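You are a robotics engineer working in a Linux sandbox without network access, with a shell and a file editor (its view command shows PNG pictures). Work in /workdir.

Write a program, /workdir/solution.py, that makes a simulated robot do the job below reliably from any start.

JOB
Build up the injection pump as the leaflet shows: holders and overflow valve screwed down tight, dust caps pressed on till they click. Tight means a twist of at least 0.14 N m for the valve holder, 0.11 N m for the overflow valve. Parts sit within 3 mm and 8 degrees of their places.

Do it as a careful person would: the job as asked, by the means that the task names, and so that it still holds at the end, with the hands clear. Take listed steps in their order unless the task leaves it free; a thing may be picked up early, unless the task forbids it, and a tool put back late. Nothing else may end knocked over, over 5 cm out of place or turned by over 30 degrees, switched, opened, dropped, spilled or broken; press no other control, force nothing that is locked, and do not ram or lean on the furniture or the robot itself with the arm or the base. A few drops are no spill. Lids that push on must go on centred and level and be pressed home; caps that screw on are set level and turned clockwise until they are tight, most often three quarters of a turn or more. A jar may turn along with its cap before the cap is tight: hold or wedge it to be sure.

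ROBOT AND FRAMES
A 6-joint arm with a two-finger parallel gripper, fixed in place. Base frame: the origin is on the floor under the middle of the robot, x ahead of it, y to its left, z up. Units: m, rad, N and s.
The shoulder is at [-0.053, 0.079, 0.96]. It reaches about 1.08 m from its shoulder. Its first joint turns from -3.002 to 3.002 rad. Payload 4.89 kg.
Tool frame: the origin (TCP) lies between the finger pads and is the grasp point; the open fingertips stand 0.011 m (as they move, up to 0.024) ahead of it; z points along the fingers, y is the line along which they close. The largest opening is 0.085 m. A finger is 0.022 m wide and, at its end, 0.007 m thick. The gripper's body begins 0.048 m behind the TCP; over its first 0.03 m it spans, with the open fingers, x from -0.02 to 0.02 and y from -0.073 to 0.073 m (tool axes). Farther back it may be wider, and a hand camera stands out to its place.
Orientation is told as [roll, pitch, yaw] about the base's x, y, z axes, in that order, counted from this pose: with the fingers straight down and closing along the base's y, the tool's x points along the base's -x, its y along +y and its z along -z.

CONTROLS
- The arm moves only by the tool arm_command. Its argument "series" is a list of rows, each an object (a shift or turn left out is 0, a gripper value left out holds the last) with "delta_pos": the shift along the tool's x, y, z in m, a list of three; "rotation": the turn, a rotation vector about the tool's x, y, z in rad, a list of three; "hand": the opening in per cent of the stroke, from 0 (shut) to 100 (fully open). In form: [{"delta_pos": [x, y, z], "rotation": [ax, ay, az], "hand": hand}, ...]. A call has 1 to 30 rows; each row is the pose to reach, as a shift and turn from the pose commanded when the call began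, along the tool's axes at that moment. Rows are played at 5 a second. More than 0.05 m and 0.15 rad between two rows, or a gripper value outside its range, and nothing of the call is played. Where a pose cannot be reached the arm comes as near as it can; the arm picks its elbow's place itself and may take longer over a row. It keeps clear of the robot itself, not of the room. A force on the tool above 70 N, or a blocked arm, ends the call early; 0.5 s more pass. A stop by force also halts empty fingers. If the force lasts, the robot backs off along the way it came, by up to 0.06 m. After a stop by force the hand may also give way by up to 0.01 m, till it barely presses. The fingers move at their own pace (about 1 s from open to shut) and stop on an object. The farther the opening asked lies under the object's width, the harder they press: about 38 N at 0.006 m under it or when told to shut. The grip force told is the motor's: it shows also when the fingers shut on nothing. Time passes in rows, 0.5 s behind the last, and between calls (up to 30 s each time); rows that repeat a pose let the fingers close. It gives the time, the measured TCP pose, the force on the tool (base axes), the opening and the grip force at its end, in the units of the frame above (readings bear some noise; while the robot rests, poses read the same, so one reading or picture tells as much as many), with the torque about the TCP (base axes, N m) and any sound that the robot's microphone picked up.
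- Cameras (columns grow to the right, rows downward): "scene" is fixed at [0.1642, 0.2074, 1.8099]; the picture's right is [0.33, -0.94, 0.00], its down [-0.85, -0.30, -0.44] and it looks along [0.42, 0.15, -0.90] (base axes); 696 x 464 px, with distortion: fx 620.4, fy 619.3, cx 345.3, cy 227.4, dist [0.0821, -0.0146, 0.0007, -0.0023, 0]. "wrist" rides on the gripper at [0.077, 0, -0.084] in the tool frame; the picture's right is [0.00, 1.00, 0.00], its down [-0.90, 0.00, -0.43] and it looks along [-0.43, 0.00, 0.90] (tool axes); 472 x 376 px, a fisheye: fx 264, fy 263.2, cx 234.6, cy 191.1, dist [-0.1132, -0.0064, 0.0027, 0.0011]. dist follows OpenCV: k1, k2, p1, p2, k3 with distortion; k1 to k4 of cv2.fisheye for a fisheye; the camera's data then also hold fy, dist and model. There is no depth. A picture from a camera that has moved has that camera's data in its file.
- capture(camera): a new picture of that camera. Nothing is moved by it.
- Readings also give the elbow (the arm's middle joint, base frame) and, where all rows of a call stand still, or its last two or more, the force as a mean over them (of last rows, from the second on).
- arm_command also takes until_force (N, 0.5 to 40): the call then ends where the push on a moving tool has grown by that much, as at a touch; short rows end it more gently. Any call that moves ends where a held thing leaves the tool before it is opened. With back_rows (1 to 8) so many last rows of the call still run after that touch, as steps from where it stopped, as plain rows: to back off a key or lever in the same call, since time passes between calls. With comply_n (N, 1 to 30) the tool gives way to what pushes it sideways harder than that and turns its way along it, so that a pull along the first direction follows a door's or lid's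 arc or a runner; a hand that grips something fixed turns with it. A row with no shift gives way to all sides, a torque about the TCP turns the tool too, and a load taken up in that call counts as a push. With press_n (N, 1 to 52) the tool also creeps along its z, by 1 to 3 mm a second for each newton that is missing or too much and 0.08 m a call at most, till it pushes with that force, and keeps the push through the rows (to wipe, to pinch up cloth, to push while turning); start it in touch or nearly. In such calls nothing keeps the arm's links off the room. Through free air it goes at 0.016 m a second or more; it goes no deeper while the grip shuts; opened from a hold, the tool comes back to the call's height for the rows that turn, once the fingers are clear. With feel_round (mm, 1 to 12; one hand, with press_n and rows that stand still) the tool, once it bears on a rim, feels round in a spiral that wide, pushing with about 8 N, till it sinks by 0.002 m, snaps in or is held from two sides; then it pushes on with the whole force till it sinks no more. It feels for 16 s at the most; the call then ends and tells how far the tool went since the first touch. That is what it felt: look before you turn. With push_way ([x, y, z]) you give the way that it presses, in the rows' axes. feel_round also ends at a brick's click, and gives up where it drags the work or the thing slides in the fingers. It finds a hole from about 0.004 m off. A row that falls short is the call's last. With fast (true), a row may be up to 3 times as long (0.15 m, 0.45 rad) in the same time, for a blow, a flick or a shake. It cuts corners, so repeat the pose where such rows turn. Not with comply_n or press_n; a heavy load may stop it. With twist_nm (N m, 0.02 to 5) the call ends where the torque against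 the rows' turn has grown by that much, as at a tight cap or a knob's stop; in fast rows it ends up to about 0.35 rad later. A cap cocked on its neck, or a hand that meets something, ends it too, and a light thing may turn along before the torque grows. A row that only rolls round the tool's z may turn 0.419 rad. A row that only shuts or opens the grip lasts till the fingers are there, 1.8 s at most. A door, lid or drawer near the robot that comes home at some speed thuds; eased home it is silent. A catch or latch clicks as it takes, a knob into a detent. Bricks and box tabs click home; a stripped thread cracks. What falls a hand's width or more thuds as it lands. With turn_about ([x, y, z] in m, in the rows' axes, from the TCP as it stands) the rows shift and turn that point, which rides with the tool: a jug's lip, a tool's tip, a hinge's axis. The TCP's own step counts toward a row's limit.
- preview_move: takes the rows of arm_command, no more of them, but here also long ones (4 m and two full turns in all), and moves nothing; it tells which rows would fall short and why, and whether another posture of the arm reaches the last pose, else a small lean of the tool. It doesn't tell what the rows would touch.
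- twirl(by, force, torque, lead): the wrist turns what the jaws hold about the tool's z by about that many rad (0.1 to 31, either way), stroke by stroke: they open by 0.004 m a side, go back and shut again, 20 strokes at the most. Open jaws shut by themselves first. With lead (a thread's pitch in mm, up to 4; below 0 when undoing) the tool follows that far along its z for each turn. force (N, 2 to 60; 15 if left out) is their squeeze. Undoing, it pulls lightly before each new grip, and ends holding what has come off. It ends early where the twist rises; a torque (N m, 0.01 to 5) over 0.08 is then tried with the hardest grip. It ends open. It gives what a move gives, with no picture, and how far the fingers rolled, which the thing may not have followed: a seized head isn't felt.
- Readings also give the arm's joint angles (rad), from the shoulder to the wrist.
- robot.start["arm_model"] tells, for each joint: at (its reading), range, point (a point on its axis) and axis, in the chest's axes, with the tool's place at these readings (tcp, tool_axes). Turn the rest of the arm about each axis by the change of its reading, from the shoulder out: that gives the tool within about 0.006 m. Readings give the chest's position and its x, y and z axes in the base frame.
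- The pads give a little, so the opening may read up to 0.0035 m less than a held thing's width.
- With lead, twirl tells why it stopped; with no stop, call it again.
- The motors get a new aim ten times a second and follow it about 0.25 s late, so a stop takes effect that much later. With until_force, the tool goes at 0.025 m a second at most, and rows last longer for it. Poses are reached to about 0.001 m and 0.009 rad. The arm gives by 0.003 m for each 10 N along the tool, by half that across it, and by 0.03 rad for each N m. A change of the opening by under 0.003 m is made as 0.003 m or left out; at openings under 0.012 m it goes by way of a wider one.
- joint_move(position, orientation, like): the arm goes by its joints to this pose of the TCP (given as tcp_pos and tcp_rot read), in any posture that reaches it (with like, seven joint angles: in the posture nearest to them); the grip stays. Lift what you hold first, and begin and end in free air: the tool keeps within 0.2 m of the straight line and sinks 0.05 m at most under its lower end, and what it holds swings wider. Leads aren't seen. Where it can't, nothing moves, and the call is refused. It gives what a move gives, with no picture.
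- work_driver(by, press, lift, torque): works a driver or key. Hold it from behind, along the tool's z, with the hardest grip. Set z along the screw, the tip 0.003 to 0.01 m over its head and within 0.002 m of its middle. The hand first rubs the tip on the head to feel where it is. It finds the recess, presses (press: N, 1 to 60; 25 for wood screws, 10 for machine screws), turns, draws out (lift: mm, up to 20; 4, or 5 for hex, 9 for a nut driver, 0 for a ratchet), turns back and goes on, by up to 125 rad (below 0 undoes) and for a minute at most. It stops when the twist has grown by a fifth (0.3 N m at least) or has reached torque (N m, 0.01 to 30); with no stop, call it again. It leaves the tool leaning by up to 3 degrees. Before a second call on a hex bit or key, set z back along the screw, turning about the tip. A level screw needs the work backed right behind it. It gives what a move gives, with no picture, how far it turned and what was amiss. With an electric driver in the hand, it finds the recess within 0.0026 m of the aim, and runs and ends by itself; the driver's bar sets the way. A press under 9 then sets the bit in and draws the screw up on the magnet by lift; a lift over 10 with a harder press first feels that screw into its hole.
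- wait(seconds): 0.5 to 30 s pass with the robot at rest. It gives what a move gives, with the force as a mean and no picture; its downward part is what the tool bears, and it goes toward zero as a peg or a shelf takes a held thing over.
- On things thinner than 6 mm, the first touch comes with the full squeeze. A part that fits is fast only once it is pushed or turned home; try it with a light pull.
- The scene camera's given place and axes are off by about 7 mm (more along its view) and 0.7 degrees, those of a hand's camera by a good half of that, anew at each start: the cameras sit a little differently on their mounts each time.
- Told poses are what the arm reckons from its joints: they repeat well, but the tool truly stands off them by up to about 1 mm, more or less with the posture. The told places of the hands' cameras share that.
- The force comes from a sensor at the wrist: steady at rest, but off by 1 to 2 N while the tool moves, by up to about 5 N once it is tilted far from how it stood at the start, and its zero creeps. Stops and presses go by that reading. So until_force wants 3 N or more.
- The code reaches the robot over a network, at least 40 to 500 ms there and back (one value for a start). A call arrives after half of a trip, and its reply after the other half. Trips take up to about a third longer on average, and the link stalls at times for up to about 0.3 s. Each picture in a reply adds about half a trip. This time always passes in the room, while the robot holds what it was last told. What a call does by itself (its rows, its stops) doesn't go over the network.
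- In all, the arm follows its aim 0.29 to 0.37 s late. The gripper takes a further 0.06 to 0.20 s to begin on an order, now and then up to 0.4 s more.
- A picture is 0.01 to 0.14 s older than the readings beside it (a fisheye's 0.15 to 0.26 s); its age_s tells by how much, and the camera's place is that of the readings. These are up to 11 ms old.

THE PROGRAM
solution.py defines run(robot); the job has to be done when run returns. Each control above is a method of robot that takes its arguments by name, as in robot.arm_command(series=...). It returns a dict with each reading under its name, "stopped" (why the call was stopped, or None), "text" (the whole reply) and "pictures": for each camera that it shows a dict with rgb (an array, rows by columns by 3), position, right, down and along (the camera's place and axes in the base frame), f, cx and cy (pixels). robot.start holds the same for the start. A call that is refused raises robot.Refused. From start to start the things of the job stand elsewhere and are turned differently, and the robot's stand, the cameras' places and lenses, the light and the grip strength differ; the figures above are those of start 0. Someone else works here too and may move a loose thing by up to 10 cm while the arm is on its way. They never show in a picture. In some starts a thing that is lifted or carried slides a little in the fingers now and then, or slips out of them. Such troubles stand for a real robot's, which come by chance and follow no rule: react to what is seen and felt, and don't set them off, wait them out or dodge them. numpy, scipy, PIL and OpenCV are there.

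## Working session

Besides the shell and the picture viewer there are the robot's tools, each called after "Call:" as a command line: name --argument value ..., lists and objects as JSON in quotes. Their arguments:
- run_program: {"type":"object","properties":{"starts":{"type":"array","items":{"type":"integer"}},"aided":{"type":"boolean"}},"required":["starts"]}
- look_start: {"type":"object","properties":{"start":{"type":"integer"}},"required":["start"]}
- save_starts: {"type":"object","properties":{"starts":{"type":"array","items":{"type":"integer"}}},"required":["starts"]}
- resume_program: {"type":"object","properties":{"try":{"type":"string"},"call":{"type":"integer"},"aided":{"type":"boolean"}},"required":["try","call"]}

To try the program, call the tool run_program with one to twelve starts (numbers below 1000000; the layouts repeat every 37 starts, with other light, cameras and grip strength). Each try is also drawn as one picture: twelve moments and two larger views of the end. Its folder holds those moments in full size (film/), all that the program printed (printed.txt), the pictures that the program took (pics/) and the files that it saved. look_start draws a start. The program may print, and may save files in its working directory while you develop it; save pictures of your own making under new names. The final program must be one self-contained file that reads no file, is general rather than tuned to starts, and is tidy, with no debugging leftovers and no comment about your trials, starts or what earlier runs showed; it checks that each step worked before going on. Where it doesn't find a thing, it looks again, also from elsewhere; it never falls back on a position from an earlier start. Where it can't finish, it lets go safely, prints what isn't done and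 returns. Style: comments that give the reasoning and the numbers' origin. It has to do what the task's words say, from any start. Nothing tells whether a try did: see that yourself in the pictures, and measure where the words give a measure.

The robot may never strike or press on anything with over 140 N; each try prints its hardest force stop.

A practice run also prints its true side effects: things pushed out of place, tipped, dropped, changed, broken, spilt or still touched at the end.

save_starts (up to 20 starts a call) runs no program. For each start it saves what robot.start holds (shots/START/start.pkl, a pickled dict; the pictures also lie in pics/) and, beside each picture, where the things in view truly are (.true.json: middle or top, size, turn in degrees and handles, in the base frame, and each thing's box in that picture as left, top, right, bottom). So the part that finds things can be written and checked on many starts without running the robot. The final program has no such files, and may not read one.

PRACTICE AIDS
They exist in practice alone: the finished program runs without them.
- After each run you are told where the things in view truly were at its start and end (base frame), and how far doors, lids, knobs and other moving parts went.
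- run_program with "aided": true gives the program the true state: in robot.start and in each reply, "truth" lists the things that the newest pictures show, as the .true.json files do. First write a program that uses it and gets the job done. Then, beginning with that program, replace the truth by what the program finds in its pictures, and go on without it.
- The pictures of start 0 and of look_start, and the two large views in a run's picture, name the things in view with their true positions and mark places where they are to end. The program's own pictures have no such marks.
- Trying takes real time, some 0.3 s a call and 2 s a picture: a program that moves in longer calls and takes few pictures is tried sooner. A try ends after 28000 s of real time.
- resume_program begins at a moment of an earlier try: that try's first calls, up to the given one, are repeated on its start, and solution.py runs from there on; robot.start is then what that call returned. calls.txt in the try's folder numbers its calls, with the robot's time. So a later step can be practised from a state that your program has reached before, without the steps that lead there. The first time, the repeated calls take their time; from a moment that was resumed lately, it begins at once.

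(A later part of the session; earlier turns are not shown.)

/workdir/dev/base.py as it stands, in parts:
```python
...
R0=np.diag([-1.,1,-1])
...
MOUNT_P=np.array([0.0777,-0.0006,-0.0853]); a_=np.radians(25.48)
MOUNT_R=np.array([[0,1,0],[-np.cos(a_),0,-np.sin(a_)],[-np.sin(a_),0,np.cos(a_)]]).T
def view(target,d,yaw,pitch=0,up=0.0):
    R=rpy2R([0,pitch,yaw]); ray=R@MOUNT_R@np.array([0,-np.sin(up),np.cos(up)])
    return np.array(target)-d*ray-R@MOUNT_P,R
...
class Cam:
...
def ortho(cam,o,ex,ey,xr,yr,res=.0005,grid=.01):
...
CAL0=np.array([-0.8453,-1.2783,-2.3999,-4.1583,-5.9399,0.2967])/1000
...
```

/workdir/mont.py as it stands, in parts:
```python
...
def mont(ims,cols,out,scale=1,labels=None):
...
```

View /workdir/v/m.png

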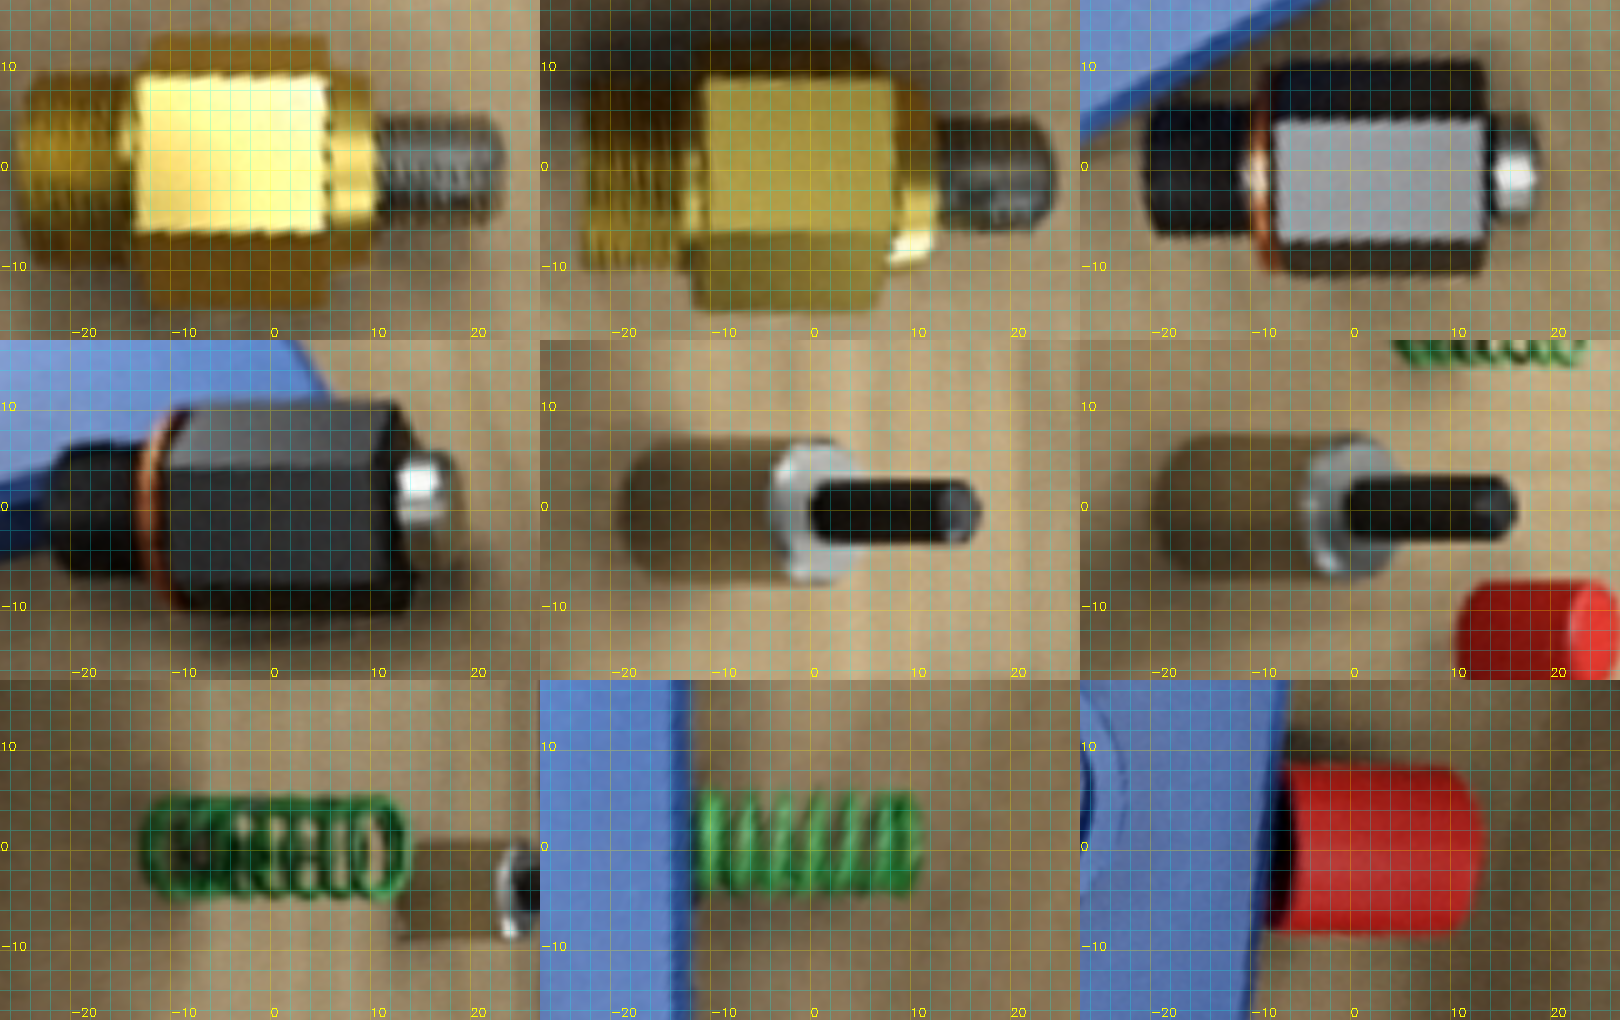

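View /workdir/v/m1.png

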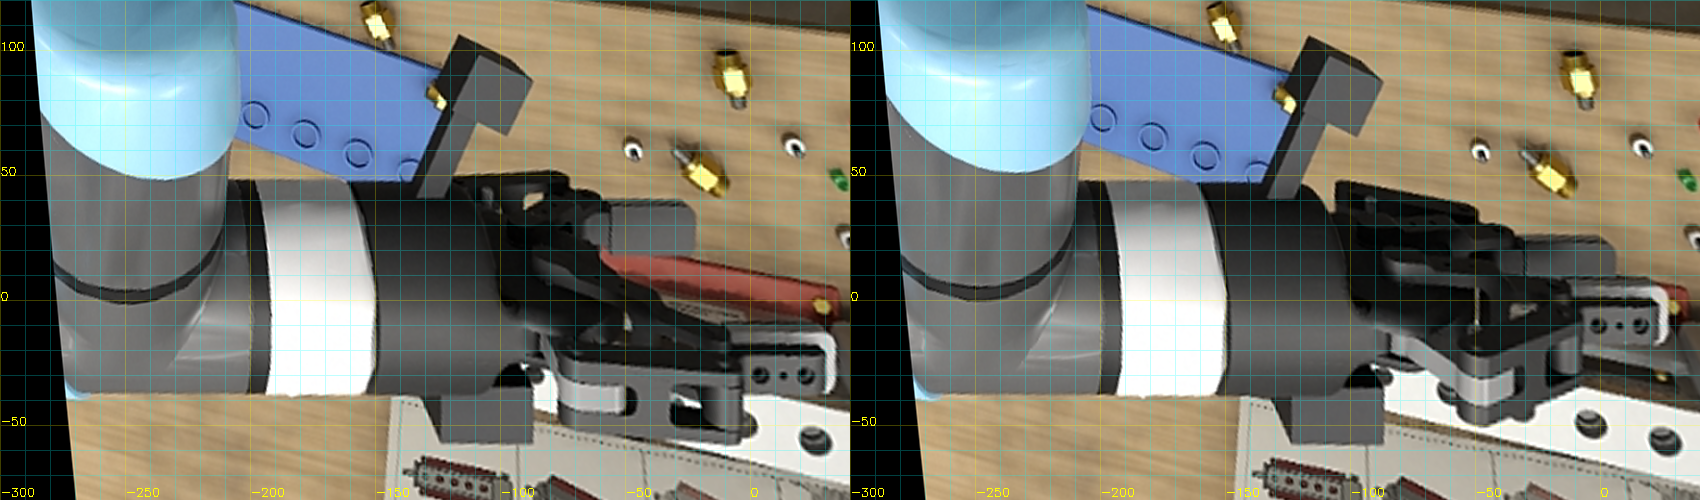

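```bash
cd /workdir; cat >> dev/base.py <<'EOF'
import json
def loadpic(f):
    p=json.load(open(f[:-4]+'.json')); p['rgb']=cv2.imread(f)[...,::-1].copy(); return p
def toolof(c):
    R=c.R0@MOUNT_R.T; return c.p0-R@MOUNT_P,R
EOF
cat > dev/t4.py <<'EOF'
import sys; sys.path[:0]=['/workdir/dev','/workdir']
from base import *; from mont import mont
ims=[]
for x in (.011,.0185):
  for n in ('017','019','014'):
    c=Cam(loadpic(f'runs/004_start0/pics/{n}_wrist.png'),CAL0); c.rgb=np.uint8(255*(c.rgb/255.)**.55); p,R=toolof(c)
    ims.append(ortho(c,p+R[:,0]*x,R[:,1],R[:,2],(-.02,.09),(-.08,.035),.0002,.005))
mont(ims,3,'v/m.png')
EOF
python3 dev/t4.py; python3 -c "
import json,numpy as np
r=[]
for i in range(37):
    t=json.load(open(f'shots/{i}/pics/000_scene.true.json'))['things']
    q=[np.hypot(x['centre'][0]-.06,x['centre'][1]) for x in t]; r.append((i,round(min(q),2),round(max(q),2)))
print(r)
"
```

```text
[(0, np.float64(0.46), np.float64(0.92)), (1, np.float64(0.45), np.float64(0.94)), (2, np.float64(0.49), np.float64(0.91)), (3, np.float64(0.41), np.float64(0.96)), (4, np.float64(0.59), np.float64(0.95)), (5, np.float64(0.57), np.float64(1.05)), (6, np.float64(0.45), np.float64(0.96)), (7, np.float64(0.55), np.float64(0.87)), (8, np.float64(0.4), np.float64(0.92)), (9, np.float64(0.57), np.float64(1.02)), (10, np.float64(0.56), np.float64(0.9)), (11, np.float64(0.45), np.float64(0.89)), (12, np.float64(0.4), np.float64(0.91)), (13, np.float64(0.48), np.float64(0.86)), (14, np.float64(0.47), np.float64(0.98)), (15, np.float64(0.42), np.float64(0.96)), (16, np.float64(0.55), np.float64(0.91)), (17, np.float64(0.4), np.float64(0.89)), (18, np.float64(0.55), np.float64(0.82)), (19, np.float64(0.46), np.float64(0.94)), (20, np.float64(0.47), np.float64(0.95)), (21, np.float64(0.51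), np.float64(0.89)), (22, np.float64(0.54), np.float64(0.97)), (23, np.float64(0.45), np.float64(0.98)), (24, np.float64(0.49), np.float64(1.0)), (25, np.float64(0.55), np.float64(1.0)), (26, np.float64(0.4), np.float64(0.87)), (27, np.float64(0.4), np.float64(0.95)), (28, np.float64(0.49), np.float64(0.8)), (29, np.float64(0.47), np.float64(0.96)), (30, np.float64(0.42), np.float64(0.96)), (31, np.float64(0.48), np.float64(0.83)), (32, np.float64(0.53), np.float64(0.95)), (33, np.float64(0.55), np.float64(0.91)), (34, np.float64(0.43), np.float64(0.9)), (35, np.float64(0.54), np.float64(0.85)), (36, np.float64(0.43), np.float64(0.89))]
```

View /workdir/v/m.png

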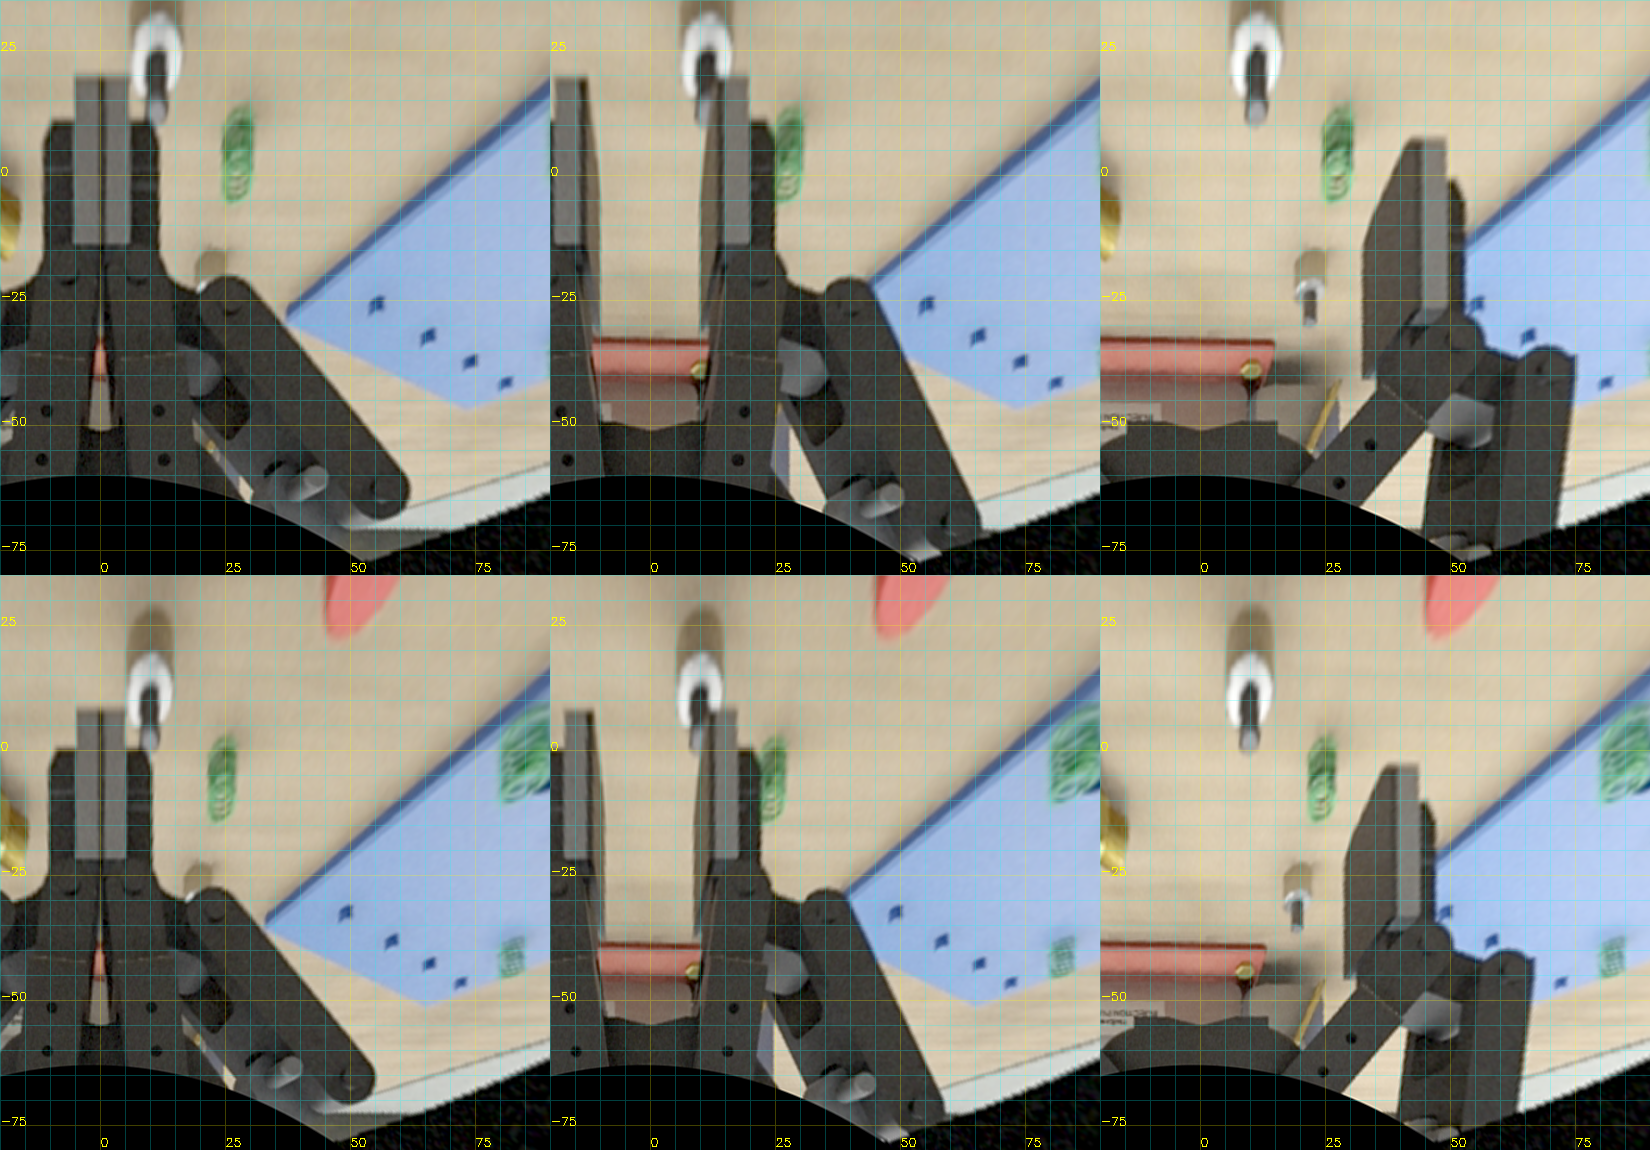

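```bash
mkdir -p /workdir/src; cd /workdir; cat > src/s0_head.py <<'EOF'
"""Build up the injection pump: valves, springs, holders, overflow valve, dust caps."""

import itertools

import cv2
import numpy as np
from scipy.ndimage import map_coordinates, maximum_filter
from scipy.optimize import least_squares
from scipy.spatial import ConvexHull
from scipy.spatial.transform import Rotation

MM = 0.001
DEG = np.pi / 180
EX, EY, UP = np.eye(3)


class Trouble(Exception):
    """A step did not work out; whoever catches it looks again and tries anew."""
EOF
cat > src/s1_geometry.py <<'EOF'
# ---------------------------------------------------------------------------------------------
# Geometry. Poses are 4 x 4 matrices, lengths metres; tables of dimensions are in millimetres.
# ---------------------------------------------------------------------------------------------

def unit(v):
    v = np.asarray(v, float)
    return v / (np.linalg.norm(v, axis=-1, keepdims=True) + 1e-12)


def turn(vector):
    return Rotation.from_rotvec(vector).as_matrix()


def turn_of(matrix):
    return Rotation.from_matrix(matrix).as_rotvec()


def pose(position=(0, 0, 0), rotation=np.eye(3)):
    position, rotation = np.asarray(position, float), np.asarray(rotation, float)
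    out = np.zeros(np.broadcast_shapes(position.shape[:-1], rotation.shape[:-2]) + (4, 4))
    out[..., :3, :3], out[..., :3, 3], out[..., 3, 3] = rotation, position, 1
    return out


def inverse(frame):
    back = np.swapaxes(frame[..., :3, :3], -1, -2)
    return pose(-(back @ frame[..., :3, 3:])[..., 0], back)


def moved(frame, points):
    return np.asarray(points, float) @ frame[:3, :3].T + frame[:3, 3]


def shifted(frame, shift):
    return pose(frame[..., :3, 3] + shift, frame[..., :3, :3])


def heading(angle):
    return np.stack([np.cos(angle), np.sin(angle), np.zeros_like(angle)], -1)


def angle_between(a, b):
    return np.arccos(np.clip(np.sum(unit(a) * unit(b), -1), -1, 1))


def gap_between(a, b):
    """Distance and angle between two poses."""
    return (np.linalg.norm(a[:3, 3] - b[:3, 3]),
            np.linalg.norm(turn_of(a[:3, :3].T @ b[:3, :3])))


def line(start, end, step=0.04, step_turn=0.13):
    """Poses along the straight way from start (left out) to end."""
    distance, angle = gap_between(start, end)
    count = max(1, int(np.ceil(max(distance / step, angle / step_turn))))
    share = np.arange(1, count + 1)[:, None] / count
    swing = turn_of(start[:3, :3].T @ end[:3, :3])
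    return pose(start[:3, 3] + share * (end[:3, 3] - start[:3, 3]),
                start[:3, :3] @ turn(share * swing))


def box_points(x0, x1, y0, y1, z0, z1, step):
    """Points on the faces of a box that is given in millimetres."""
    ticks = [np.linspace(a, b, int(np.ceil((b - a) / step)) + 1)
             for a, b in ((x0, x1), (y0, y1), (z0, z1))]
    grid = np.stack(np.meshgrid(*ticks), -1).reshape(-1, 3)
    outer = np.isclose(grid, [x0, y0, z0]) | np.isclose(grid, [x1, y1, z1])
    return grid[outer.any(1)] * MM


class Solid:
    """Boxes (x0, x1, y0, y1, z0, z1) and rods along z (z0, z1, width, sides) at a pose.

    A rod with 6 sides is a hexagon whose width is across its flats, one of which faces x.
    """

    def __init__(self, frame, boxes=(), rods=()):
        self.frame = frame
        self.boxes = np.reshape(boxes, (-1, 3, 2)) * MM
        self.rods = [(z0 * MM, z1 * MM, width * MM / 2, sides) for z0, z1, width, sides in rods]

    def distance(self, points):
        """How far each point is from the solid; below zero inside it."""
        local = (points - self.frame[:3, 3]) @ self.frame[:3, :3]
        x, y, z = np.moveaxis(local, -1, 0)
        excesses = [[np.maximum(low - c, c - high) for c, (low, high) in zip((x, y, z), box)]
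                    for box in self.boxes]
        for z0, z1, radius, sides in self.rods:
            out = np.maximum(abs(x), abs(x) / 2 + abs(y) * 0.866) if sides else np.hypot(x, y)
            excesses.append([out - radius, np.maximum(z0 - z, z - z1)])
        best = np.full(x.shape, np.inf)
        for excess in map(np.array, excesses):
            outside = np.sqrt((np.maximum(excess, 0) ** 2).sum(0))
            best = np.minimum(best, outside + np.minimum(excess.max(0), 0))
        return best
EOF
cat > src/s2_arm.py <<'EOF'
# ---------------------------------------------------------------------------------------------
# The robot: its shape, its reach and its moves.
# ---------------------------------------------------------------------------------------------

STROKE = 0.085
TOOL_DOWN = np.diag([-1.0, 1.0, -1.0])          # the tool's axes at roll, pitch and yaw zero
# The hand camera as the robot reports it: 25.5 degrees towards the fingers.
CAMERA_MOUNT = pose([0.0777, -0.0006, -0.0853],
                    turn(-25.5 * DEG * EY) @ turn(90 * DEG * UP))


def fingertip(opening):
    """How far the fingertips stand ahead of the TCP: they swing on links of 57 mm."""
    return -0.033 + np.sqrt(0.057 ** 2 - (opening / 2 - 0.006) ** 2)


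def finger_boxes(opening):
    """One finger in the tool frame (mm), as measured in the hand camera's pictures."""
    tip, face = fingertip(opening) / MM, opening / 2 / MM
    return [(-11, 11, face, face + 7, tip - 10, tip),
            (-11, 11, face, face + 12.5, tip - 42, tip - 10),
            (-19.5, 19.5, face, face + 16, -60, tip - 42),
            (-14, 14, face + 16, face + 33, -60, tip - 44)]


def hand_points(opening):
    """Points on the fingertips, and on the rest of the hand with its camera (tool frame)."""
    tip, shank, knuckle, link = finger_boxes(opening)
    wide = max(66, link[3])
    along = np.linspace(0, 1, 6)[:, None] * MM
    lever = [np.array([x, link[3], link[5]]) * (MM - along) + np.array([x, wide, -60]) * along
             for x in (-14, 0, 14)]
    tips = np.vstack([box_points(*tip, 2.8), box_points(*shank, 4.5)])
    side = np.vstack([box_points(*knuckle, 8), box_points(*link, 9), *lever])
    ring = heading(np.arange(16) * np.pi / 8) * 0.041
    body = [box_points(-20, 20, -wide, wide, -95, -58, 14),
            box_points(-20, 20, -25, 25, -58, -48, 14),
            *[ring + z * UP for z in np.arange(-0.2, -0.075, 0.02)],
            box_points(-62, -36, -22, 22, -135, -88, 14),              # the cable box
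            box_points(40, 80, -6, 6, -134, -116, 12),                 # the camera's stalk
            moved(CAMERA_MOUNT, box_points(-16, 16, -16, 16, -36, 0, 9))]
    mirror = np.array([1, -1, 1])
    return np.vstack([tips, tips * mirror]), np.vstack([side, side * mirror, *body])


def hand_solid(tool, opening):
    """What of the hand can stand in its own camera's view."""
    one = finger_boxes(opening) + [(-20, 20, 0, 76, -95, fingertip(opening) / MM - 58)]
    other = [(x0, x1, -y1, -y0, z0, z1) for x0, x1, y0, y1, z0, z1 in one]
    return Solid(tool, one + other)


class Kinematics:
    """Closed-form kinematics of the six-joint arm, elbow up, from the robot's own model."""

    def __init__(self, start):
        model = start["arm_model"]
        points = np.array(model["point"]) + start["chest position"]
        side, last = np.array(model["axis"])[[1, 6]]
        wrist = points[6] + last * ((points[5] - points[6]) @ last)

        def length(a, b):
            return np.linalg.norm(a - b - side * ((a - b) @ side))

        self.base = np.array([*points[0, :2], points[1, 2]])
        self.offset = (wrist - self.base) @ side
        self.upper, self.fore = length(points[3], points[1]), length(points[4], points[3])
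        self.knuckle = length(wrist, points[4])
        self.tool = np.linalg.norm(np.array(model["tcp"]) + start["chest position"] - wrist)
        # Keep off the joints' ends, off the stretched elbow and off the wrist's dead point.
        self.limits = np.array(model["range"])[[0, 1, 3, 4, 5, 6]] + [0.08, -0.08]
        self.limits[2, 0], self.limits[4] = 0.3, (0.35, np.pi - 0.35)

    def joints(self, tools):
        """Joint angles for tool poses; NaN where a pose is out of reach."""
        z, y = tools[..., :3, 2], tools[..., :3, 1]
        wrist = tools[..., :3, 3] - self.tool * z - self.base
        with np.errstate(invalid="ignore"):
            q1 = (np.arctan2(wrist[..., 1], wrist[..., 0])
                  - np.arcsin(self.offset / np.hypot(wrist[..., 0], wrist[..., 1])))
            out, side = heading(q1), heading(q1 + np.pi / 2)
            link = unit(np.cross(z, side))
            end = wrist - self.knuckle * link
            reach, height = np.sum(end * out, -1), end[..., 2]
            q3 = np.arccos((reach ** 2 + height ** 2 - self.upper ** 2 - self.fore ** 2)
                           / (2 * self.upper * self.fore))
            q2 = np.arctan2(reach, height) - np.arctan2(self.fore * np.sin(q3),
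                                                        self.upper + self.fore * np.cos(q3))
            q4 = q2 + q3 + np.pi / 2 - np.arctan2(np.sum(link * out, -1), link[..., 2])
            q6 = np.arctan2(np.sum(np.cross(side, y) * z, -1), np.sum(side * y, -1))
            return np.stack([q1, q2, q3, q4, angle_between(z, side), q6], -1)

    def allowed(self, joints, slack=0.0):
        low, high = self.limits.T
        return np.all((joints > low - slack) & (joints < high + slack), -1)

    def links(self, joints):
        """The elbow, the forearm's end, the wrist's centre and the tool pose."""
        q1, q2, q3, q4, q5, q6 = np.moveaxis(joints[..., None], -2, 0)
        out, side = heading(q1[..., 0]), heading(q1[..., 0] + np.pi / 2)

        def leaning(angle):
            return np.sin(angle) * out + np.cos(angle) * UP

        elbow = self.base + self.upper * leaning(q2)
        end = elbow + self.fore * leaning(q2 + q3)
        link = leaning(q2 + q3 - q4 + np.pi / 2)
        wrist = end + self.offset * side + self.knuckle * link
        z = np.cos(q5) * side + np.sin(q5) * np.cross(side, link)
        y = np.cos(q6) * np.cross(link, z) + np.sin(q6) * link
        return elbow, end, wrist, pose(wrist + self.tool * z,
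                                       np.stack([np.cross(y, z), y, z], -1))

    def balls(self, joints):
        """Centres of balls of 60 mm radius that cover the forearm and the wrist joints."""
        elbow, end, wrist, _ = self.links(joints)
        corner = end + self.offset * heading(joints[0] + np.pi / 2)
        return np.vstack([np.linspace(elbow, end, 8), np.linspace(end, corner, 3)[1:],
                          np.linspace(corner, wrist, 3)[1:]])


class Arm:
    """Plays paths on the robot and keeps its last readings."""

    def __init__(self, robot):
        self.robot = robot
        self.kinematics = Kinematics(robot.start)
        self.take(robot.start)

    def take(self, reply):
        self.reply = reply
        self.tool = pose(reply["tcp_pos"],
                         Rotation.from_euler("xyz", reply["tcp_rot"]).as_matrix() @ TOOL_DOWN)
        self.opening = reply["opening"]
        self.force = np.array(reply.get("mean force", reply["contact_force"]))
        return reply

    def play(self, path, opening=None, **options):
        """Go through the poses; returns why the move was stopped, or None.

        Rows count from the measured pose, so a short move also takes out what the last one
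        fell short by.
        """
        path = list(path)
        while path:
            steps = inverse(self.tool) @ np.array(path[:30])
            swings = turn_of(steps[:, :3, :3])
            # A rotation vector flips at half a turn, so one call stays well under that.
            count = max(1, int(np.cumprod(np.linalg.norm(swings, axis=1) < 2.8).sum()))
            rows = [{"delta_pos": step[:3, 3].tolist(), "rotation": swing.tolist()}
                    for step, swing in zip(steps[:count], swings)]
            if opening is not None:
                rows[0]["hand"] = float(np.clip(100 * opening / STROKE, 0, 100))
            try:
                reply = self.take(self.robot.arm_command(series=rows, **options))
            except self.robot.Refused as refusal:
                raise Trouble(f"a move was refused: {refusal}") from None
            if reply["stopped"]:
                return reply["stopped"]
            path = path[count:]
            if path:
                path = list(line(self.tool, path[0])) + path[1:]
        return None

    def go(self, goal, step=0.04, **options):
        return self.play(line(self.tool, goal, step), **options)

    def settle(self, goal, within=0.25 * MM, tries=5):
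        """Correct the pose till the reading agrees with the goal. The joints stick and then
        jump by some tenths of a millimetre, so only a share of a small error is asked for."""
        for _ in range(tries):
            error = goal[:3, 3] - self.tool[:3, 3]
            distance, angle = gap_between(self.tool, goal)
            if np.hypot(*error[:2]) < within and abs(error[2]) < 0.5 * MM and angle < 0.012:
                break
            aim = goal if angle > 0.006 else pose(goal[:3, 3], self.tool[:3, :3])
            self.go(shifted(aim, -0.25 * error) if distance < MM else aim)

    def set_fingers(self, opening):
        self.play([self.tool], opening=opening)

    def picture(self):
        return self.robot.capture(camera="wrist")["pictures"]["wrist"]
EOF
cat > dev/t4.py <<'EOF'
import sys,pickle; 
src=''.join(open(f'/workdir/src/{n}.py').read()+'\n\n' for n in ('s0_head','s1_geometry','s2_arm')); exec(src)
np.set_printoptions(precision=4,suppress=True,linewidth=200)
st=pickle.load(open('shots/0/start.pkl','rb')); K=Kinematics(st); print(vars(K)); print(CAMERA_MOUNT)
S=pickle.load(open('runs/005_start0/shots.pkl','rb'))
for s in S[:30:3]:
    r=s['read']; T=pose(r['tcp_pos'],Rotation.from_euler('xyz',r['tcp_rot']).as_matrix()@TOOL_DOWN); q=K.joints(T)
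    print(q,np.array(r['joint angles'])[[0,1,3,4,5,6]]-q,gap_between(K.links(q)[3],T))
print([len(x) for x in hand_points(.03)],fingertip(np.array([0,.006,.024,.04,.085])))
EOF
python3 dev/t4.py
```

```text
{'base': array([ 0.06  , -0.0001,  0.9599]), 'offset': np.float64(0.13399928653292997), 'upper': np.float64(0.42497196435707196), 'fore': np.float64(0.3919916963394484), 'knuckle': np.float64(0.09990532015943865), 'tool': np.float64(0.24208110622771215), 'limits': array([[-2.8871,  2.8871],
       [-1.5781,  1.8748],
       [ 0.3   ,  2.7823],
       [-1.0719,  4.6848],
       [ 0.35  ,  2.7916],
       [-2.9743,  2.9743]])}
[[ 0.     -0.9026 -0.4305  0.0777]
 [ 1.      0.      0.     -0.0006]
 [ 0.     -0.4305  0.9026 -0.0853]
 [ 0.      0.      0.      1.    ]]
[0.274  0.6847 1.1796 1.8643 1.5708 0.274 ] [-0.     -0.0007  0.0004 -0.0003  0.0002 -0.    ] (np.float64(9.976682101409814e-14), np.float64(1.0286052121357769e-16))
numpy/linalg/_linalg.py:2431: RuntimeWarning: invalid value encountered in det
  r = _umath_linalg.det(a, signature=signature)
Traceback (most recent call last):
  File "/workdir/dev/t4.py", line 8, in <module>
    print(q,np.array(r['joint angles'])[[0,1,3,4,5,6]]-q,gap_between(K.links(q)[3],T))
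                                                         ~~~~~~~~~~~^^^^^^^^^^^^^^^^^
  File "<string>", line 69, in gap_between
  File "<string>", line 35, in turn_of
  File "scipy/spatial/transform/_rotation.pyx", line 1159, in scipy.spatial.transform._rotation.Rotation.from_matrix
numpy.linalg.LinAlgError: SVD did not converge
```

```bash
cd /workdir; sed -i 's/,gap_between(K.links(q)\[3\],T))/,np.abs(K.links(q)[3]-T).max().round(6),r["joint angles"][3])/' dev/t4.py; python3 dev/t4.py | tail -11
```

```text
[0.274  0.6847 1.1796 1.8643 1.5708 0.274 ] [-0.     -0.0007  0.0004 -0.0003  0.0002 -0.    ] 0.0 1.18
[0.2336    nan    nan    nan 1.4712 0.2109] [ 0.0004     nan     nan     nan -0.0002  0.0001] nan 0.021
[ 0.2817  0.6792  1.2157  1.9006  1.5693 -1.2923] [-0.0007 -0.0002  0.0023  0.0014 -0.0003  0.0003] 0.0 1.218
[ 0.2645  0.6392  1.2111  1.8544  1.5652 -0.9325] [ 0.0005 -0.0002  0.0019  0.0006  0.0008 -0.0015] 0.0 1.213
[0.2707 0.6709 1.2286 1.9063 1.5726 1.8377] [ 0.0003 -0.0009  0.0004 -0.0003  0.0004  0.0003] 0.0 1.229
[0.2853 0.6581 1.1799 1.8445 1.5652 1.4843] [-0.0013 -0.0001  0.0021  0.0005  0.0008  0.0007] 0.0 1.182
[0.6175 0.707  1.8954 3.1188 1.9034 0.5277] [ 0.0005 -0.     -0.0004  0.0002  0.0006  0.0013] 0.0 1.895
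[0.5104 0.794  1.3919 2.1885 1.5723 0.5154] [-0.0004  0.      0.0031  0.0015  0.0007 -0.0004] 0.0 1.395
[ 0.3718  0.7158  1.7468  2.6959  1.0116 -1.1293] [0.0002 0.0002 0.0002 0.0011 0.0004 0.0003] 0.0 1.747
[ 0.6846  0.777   1.4629  1.947   1.9054 -0.8385] [-0.0006  0.      0.0011  0.001   0.0006 -0.0015] 0.0 1.464
[596, 890] [0.0237 0.0239 0.0237 0.0223 0.0108]
```

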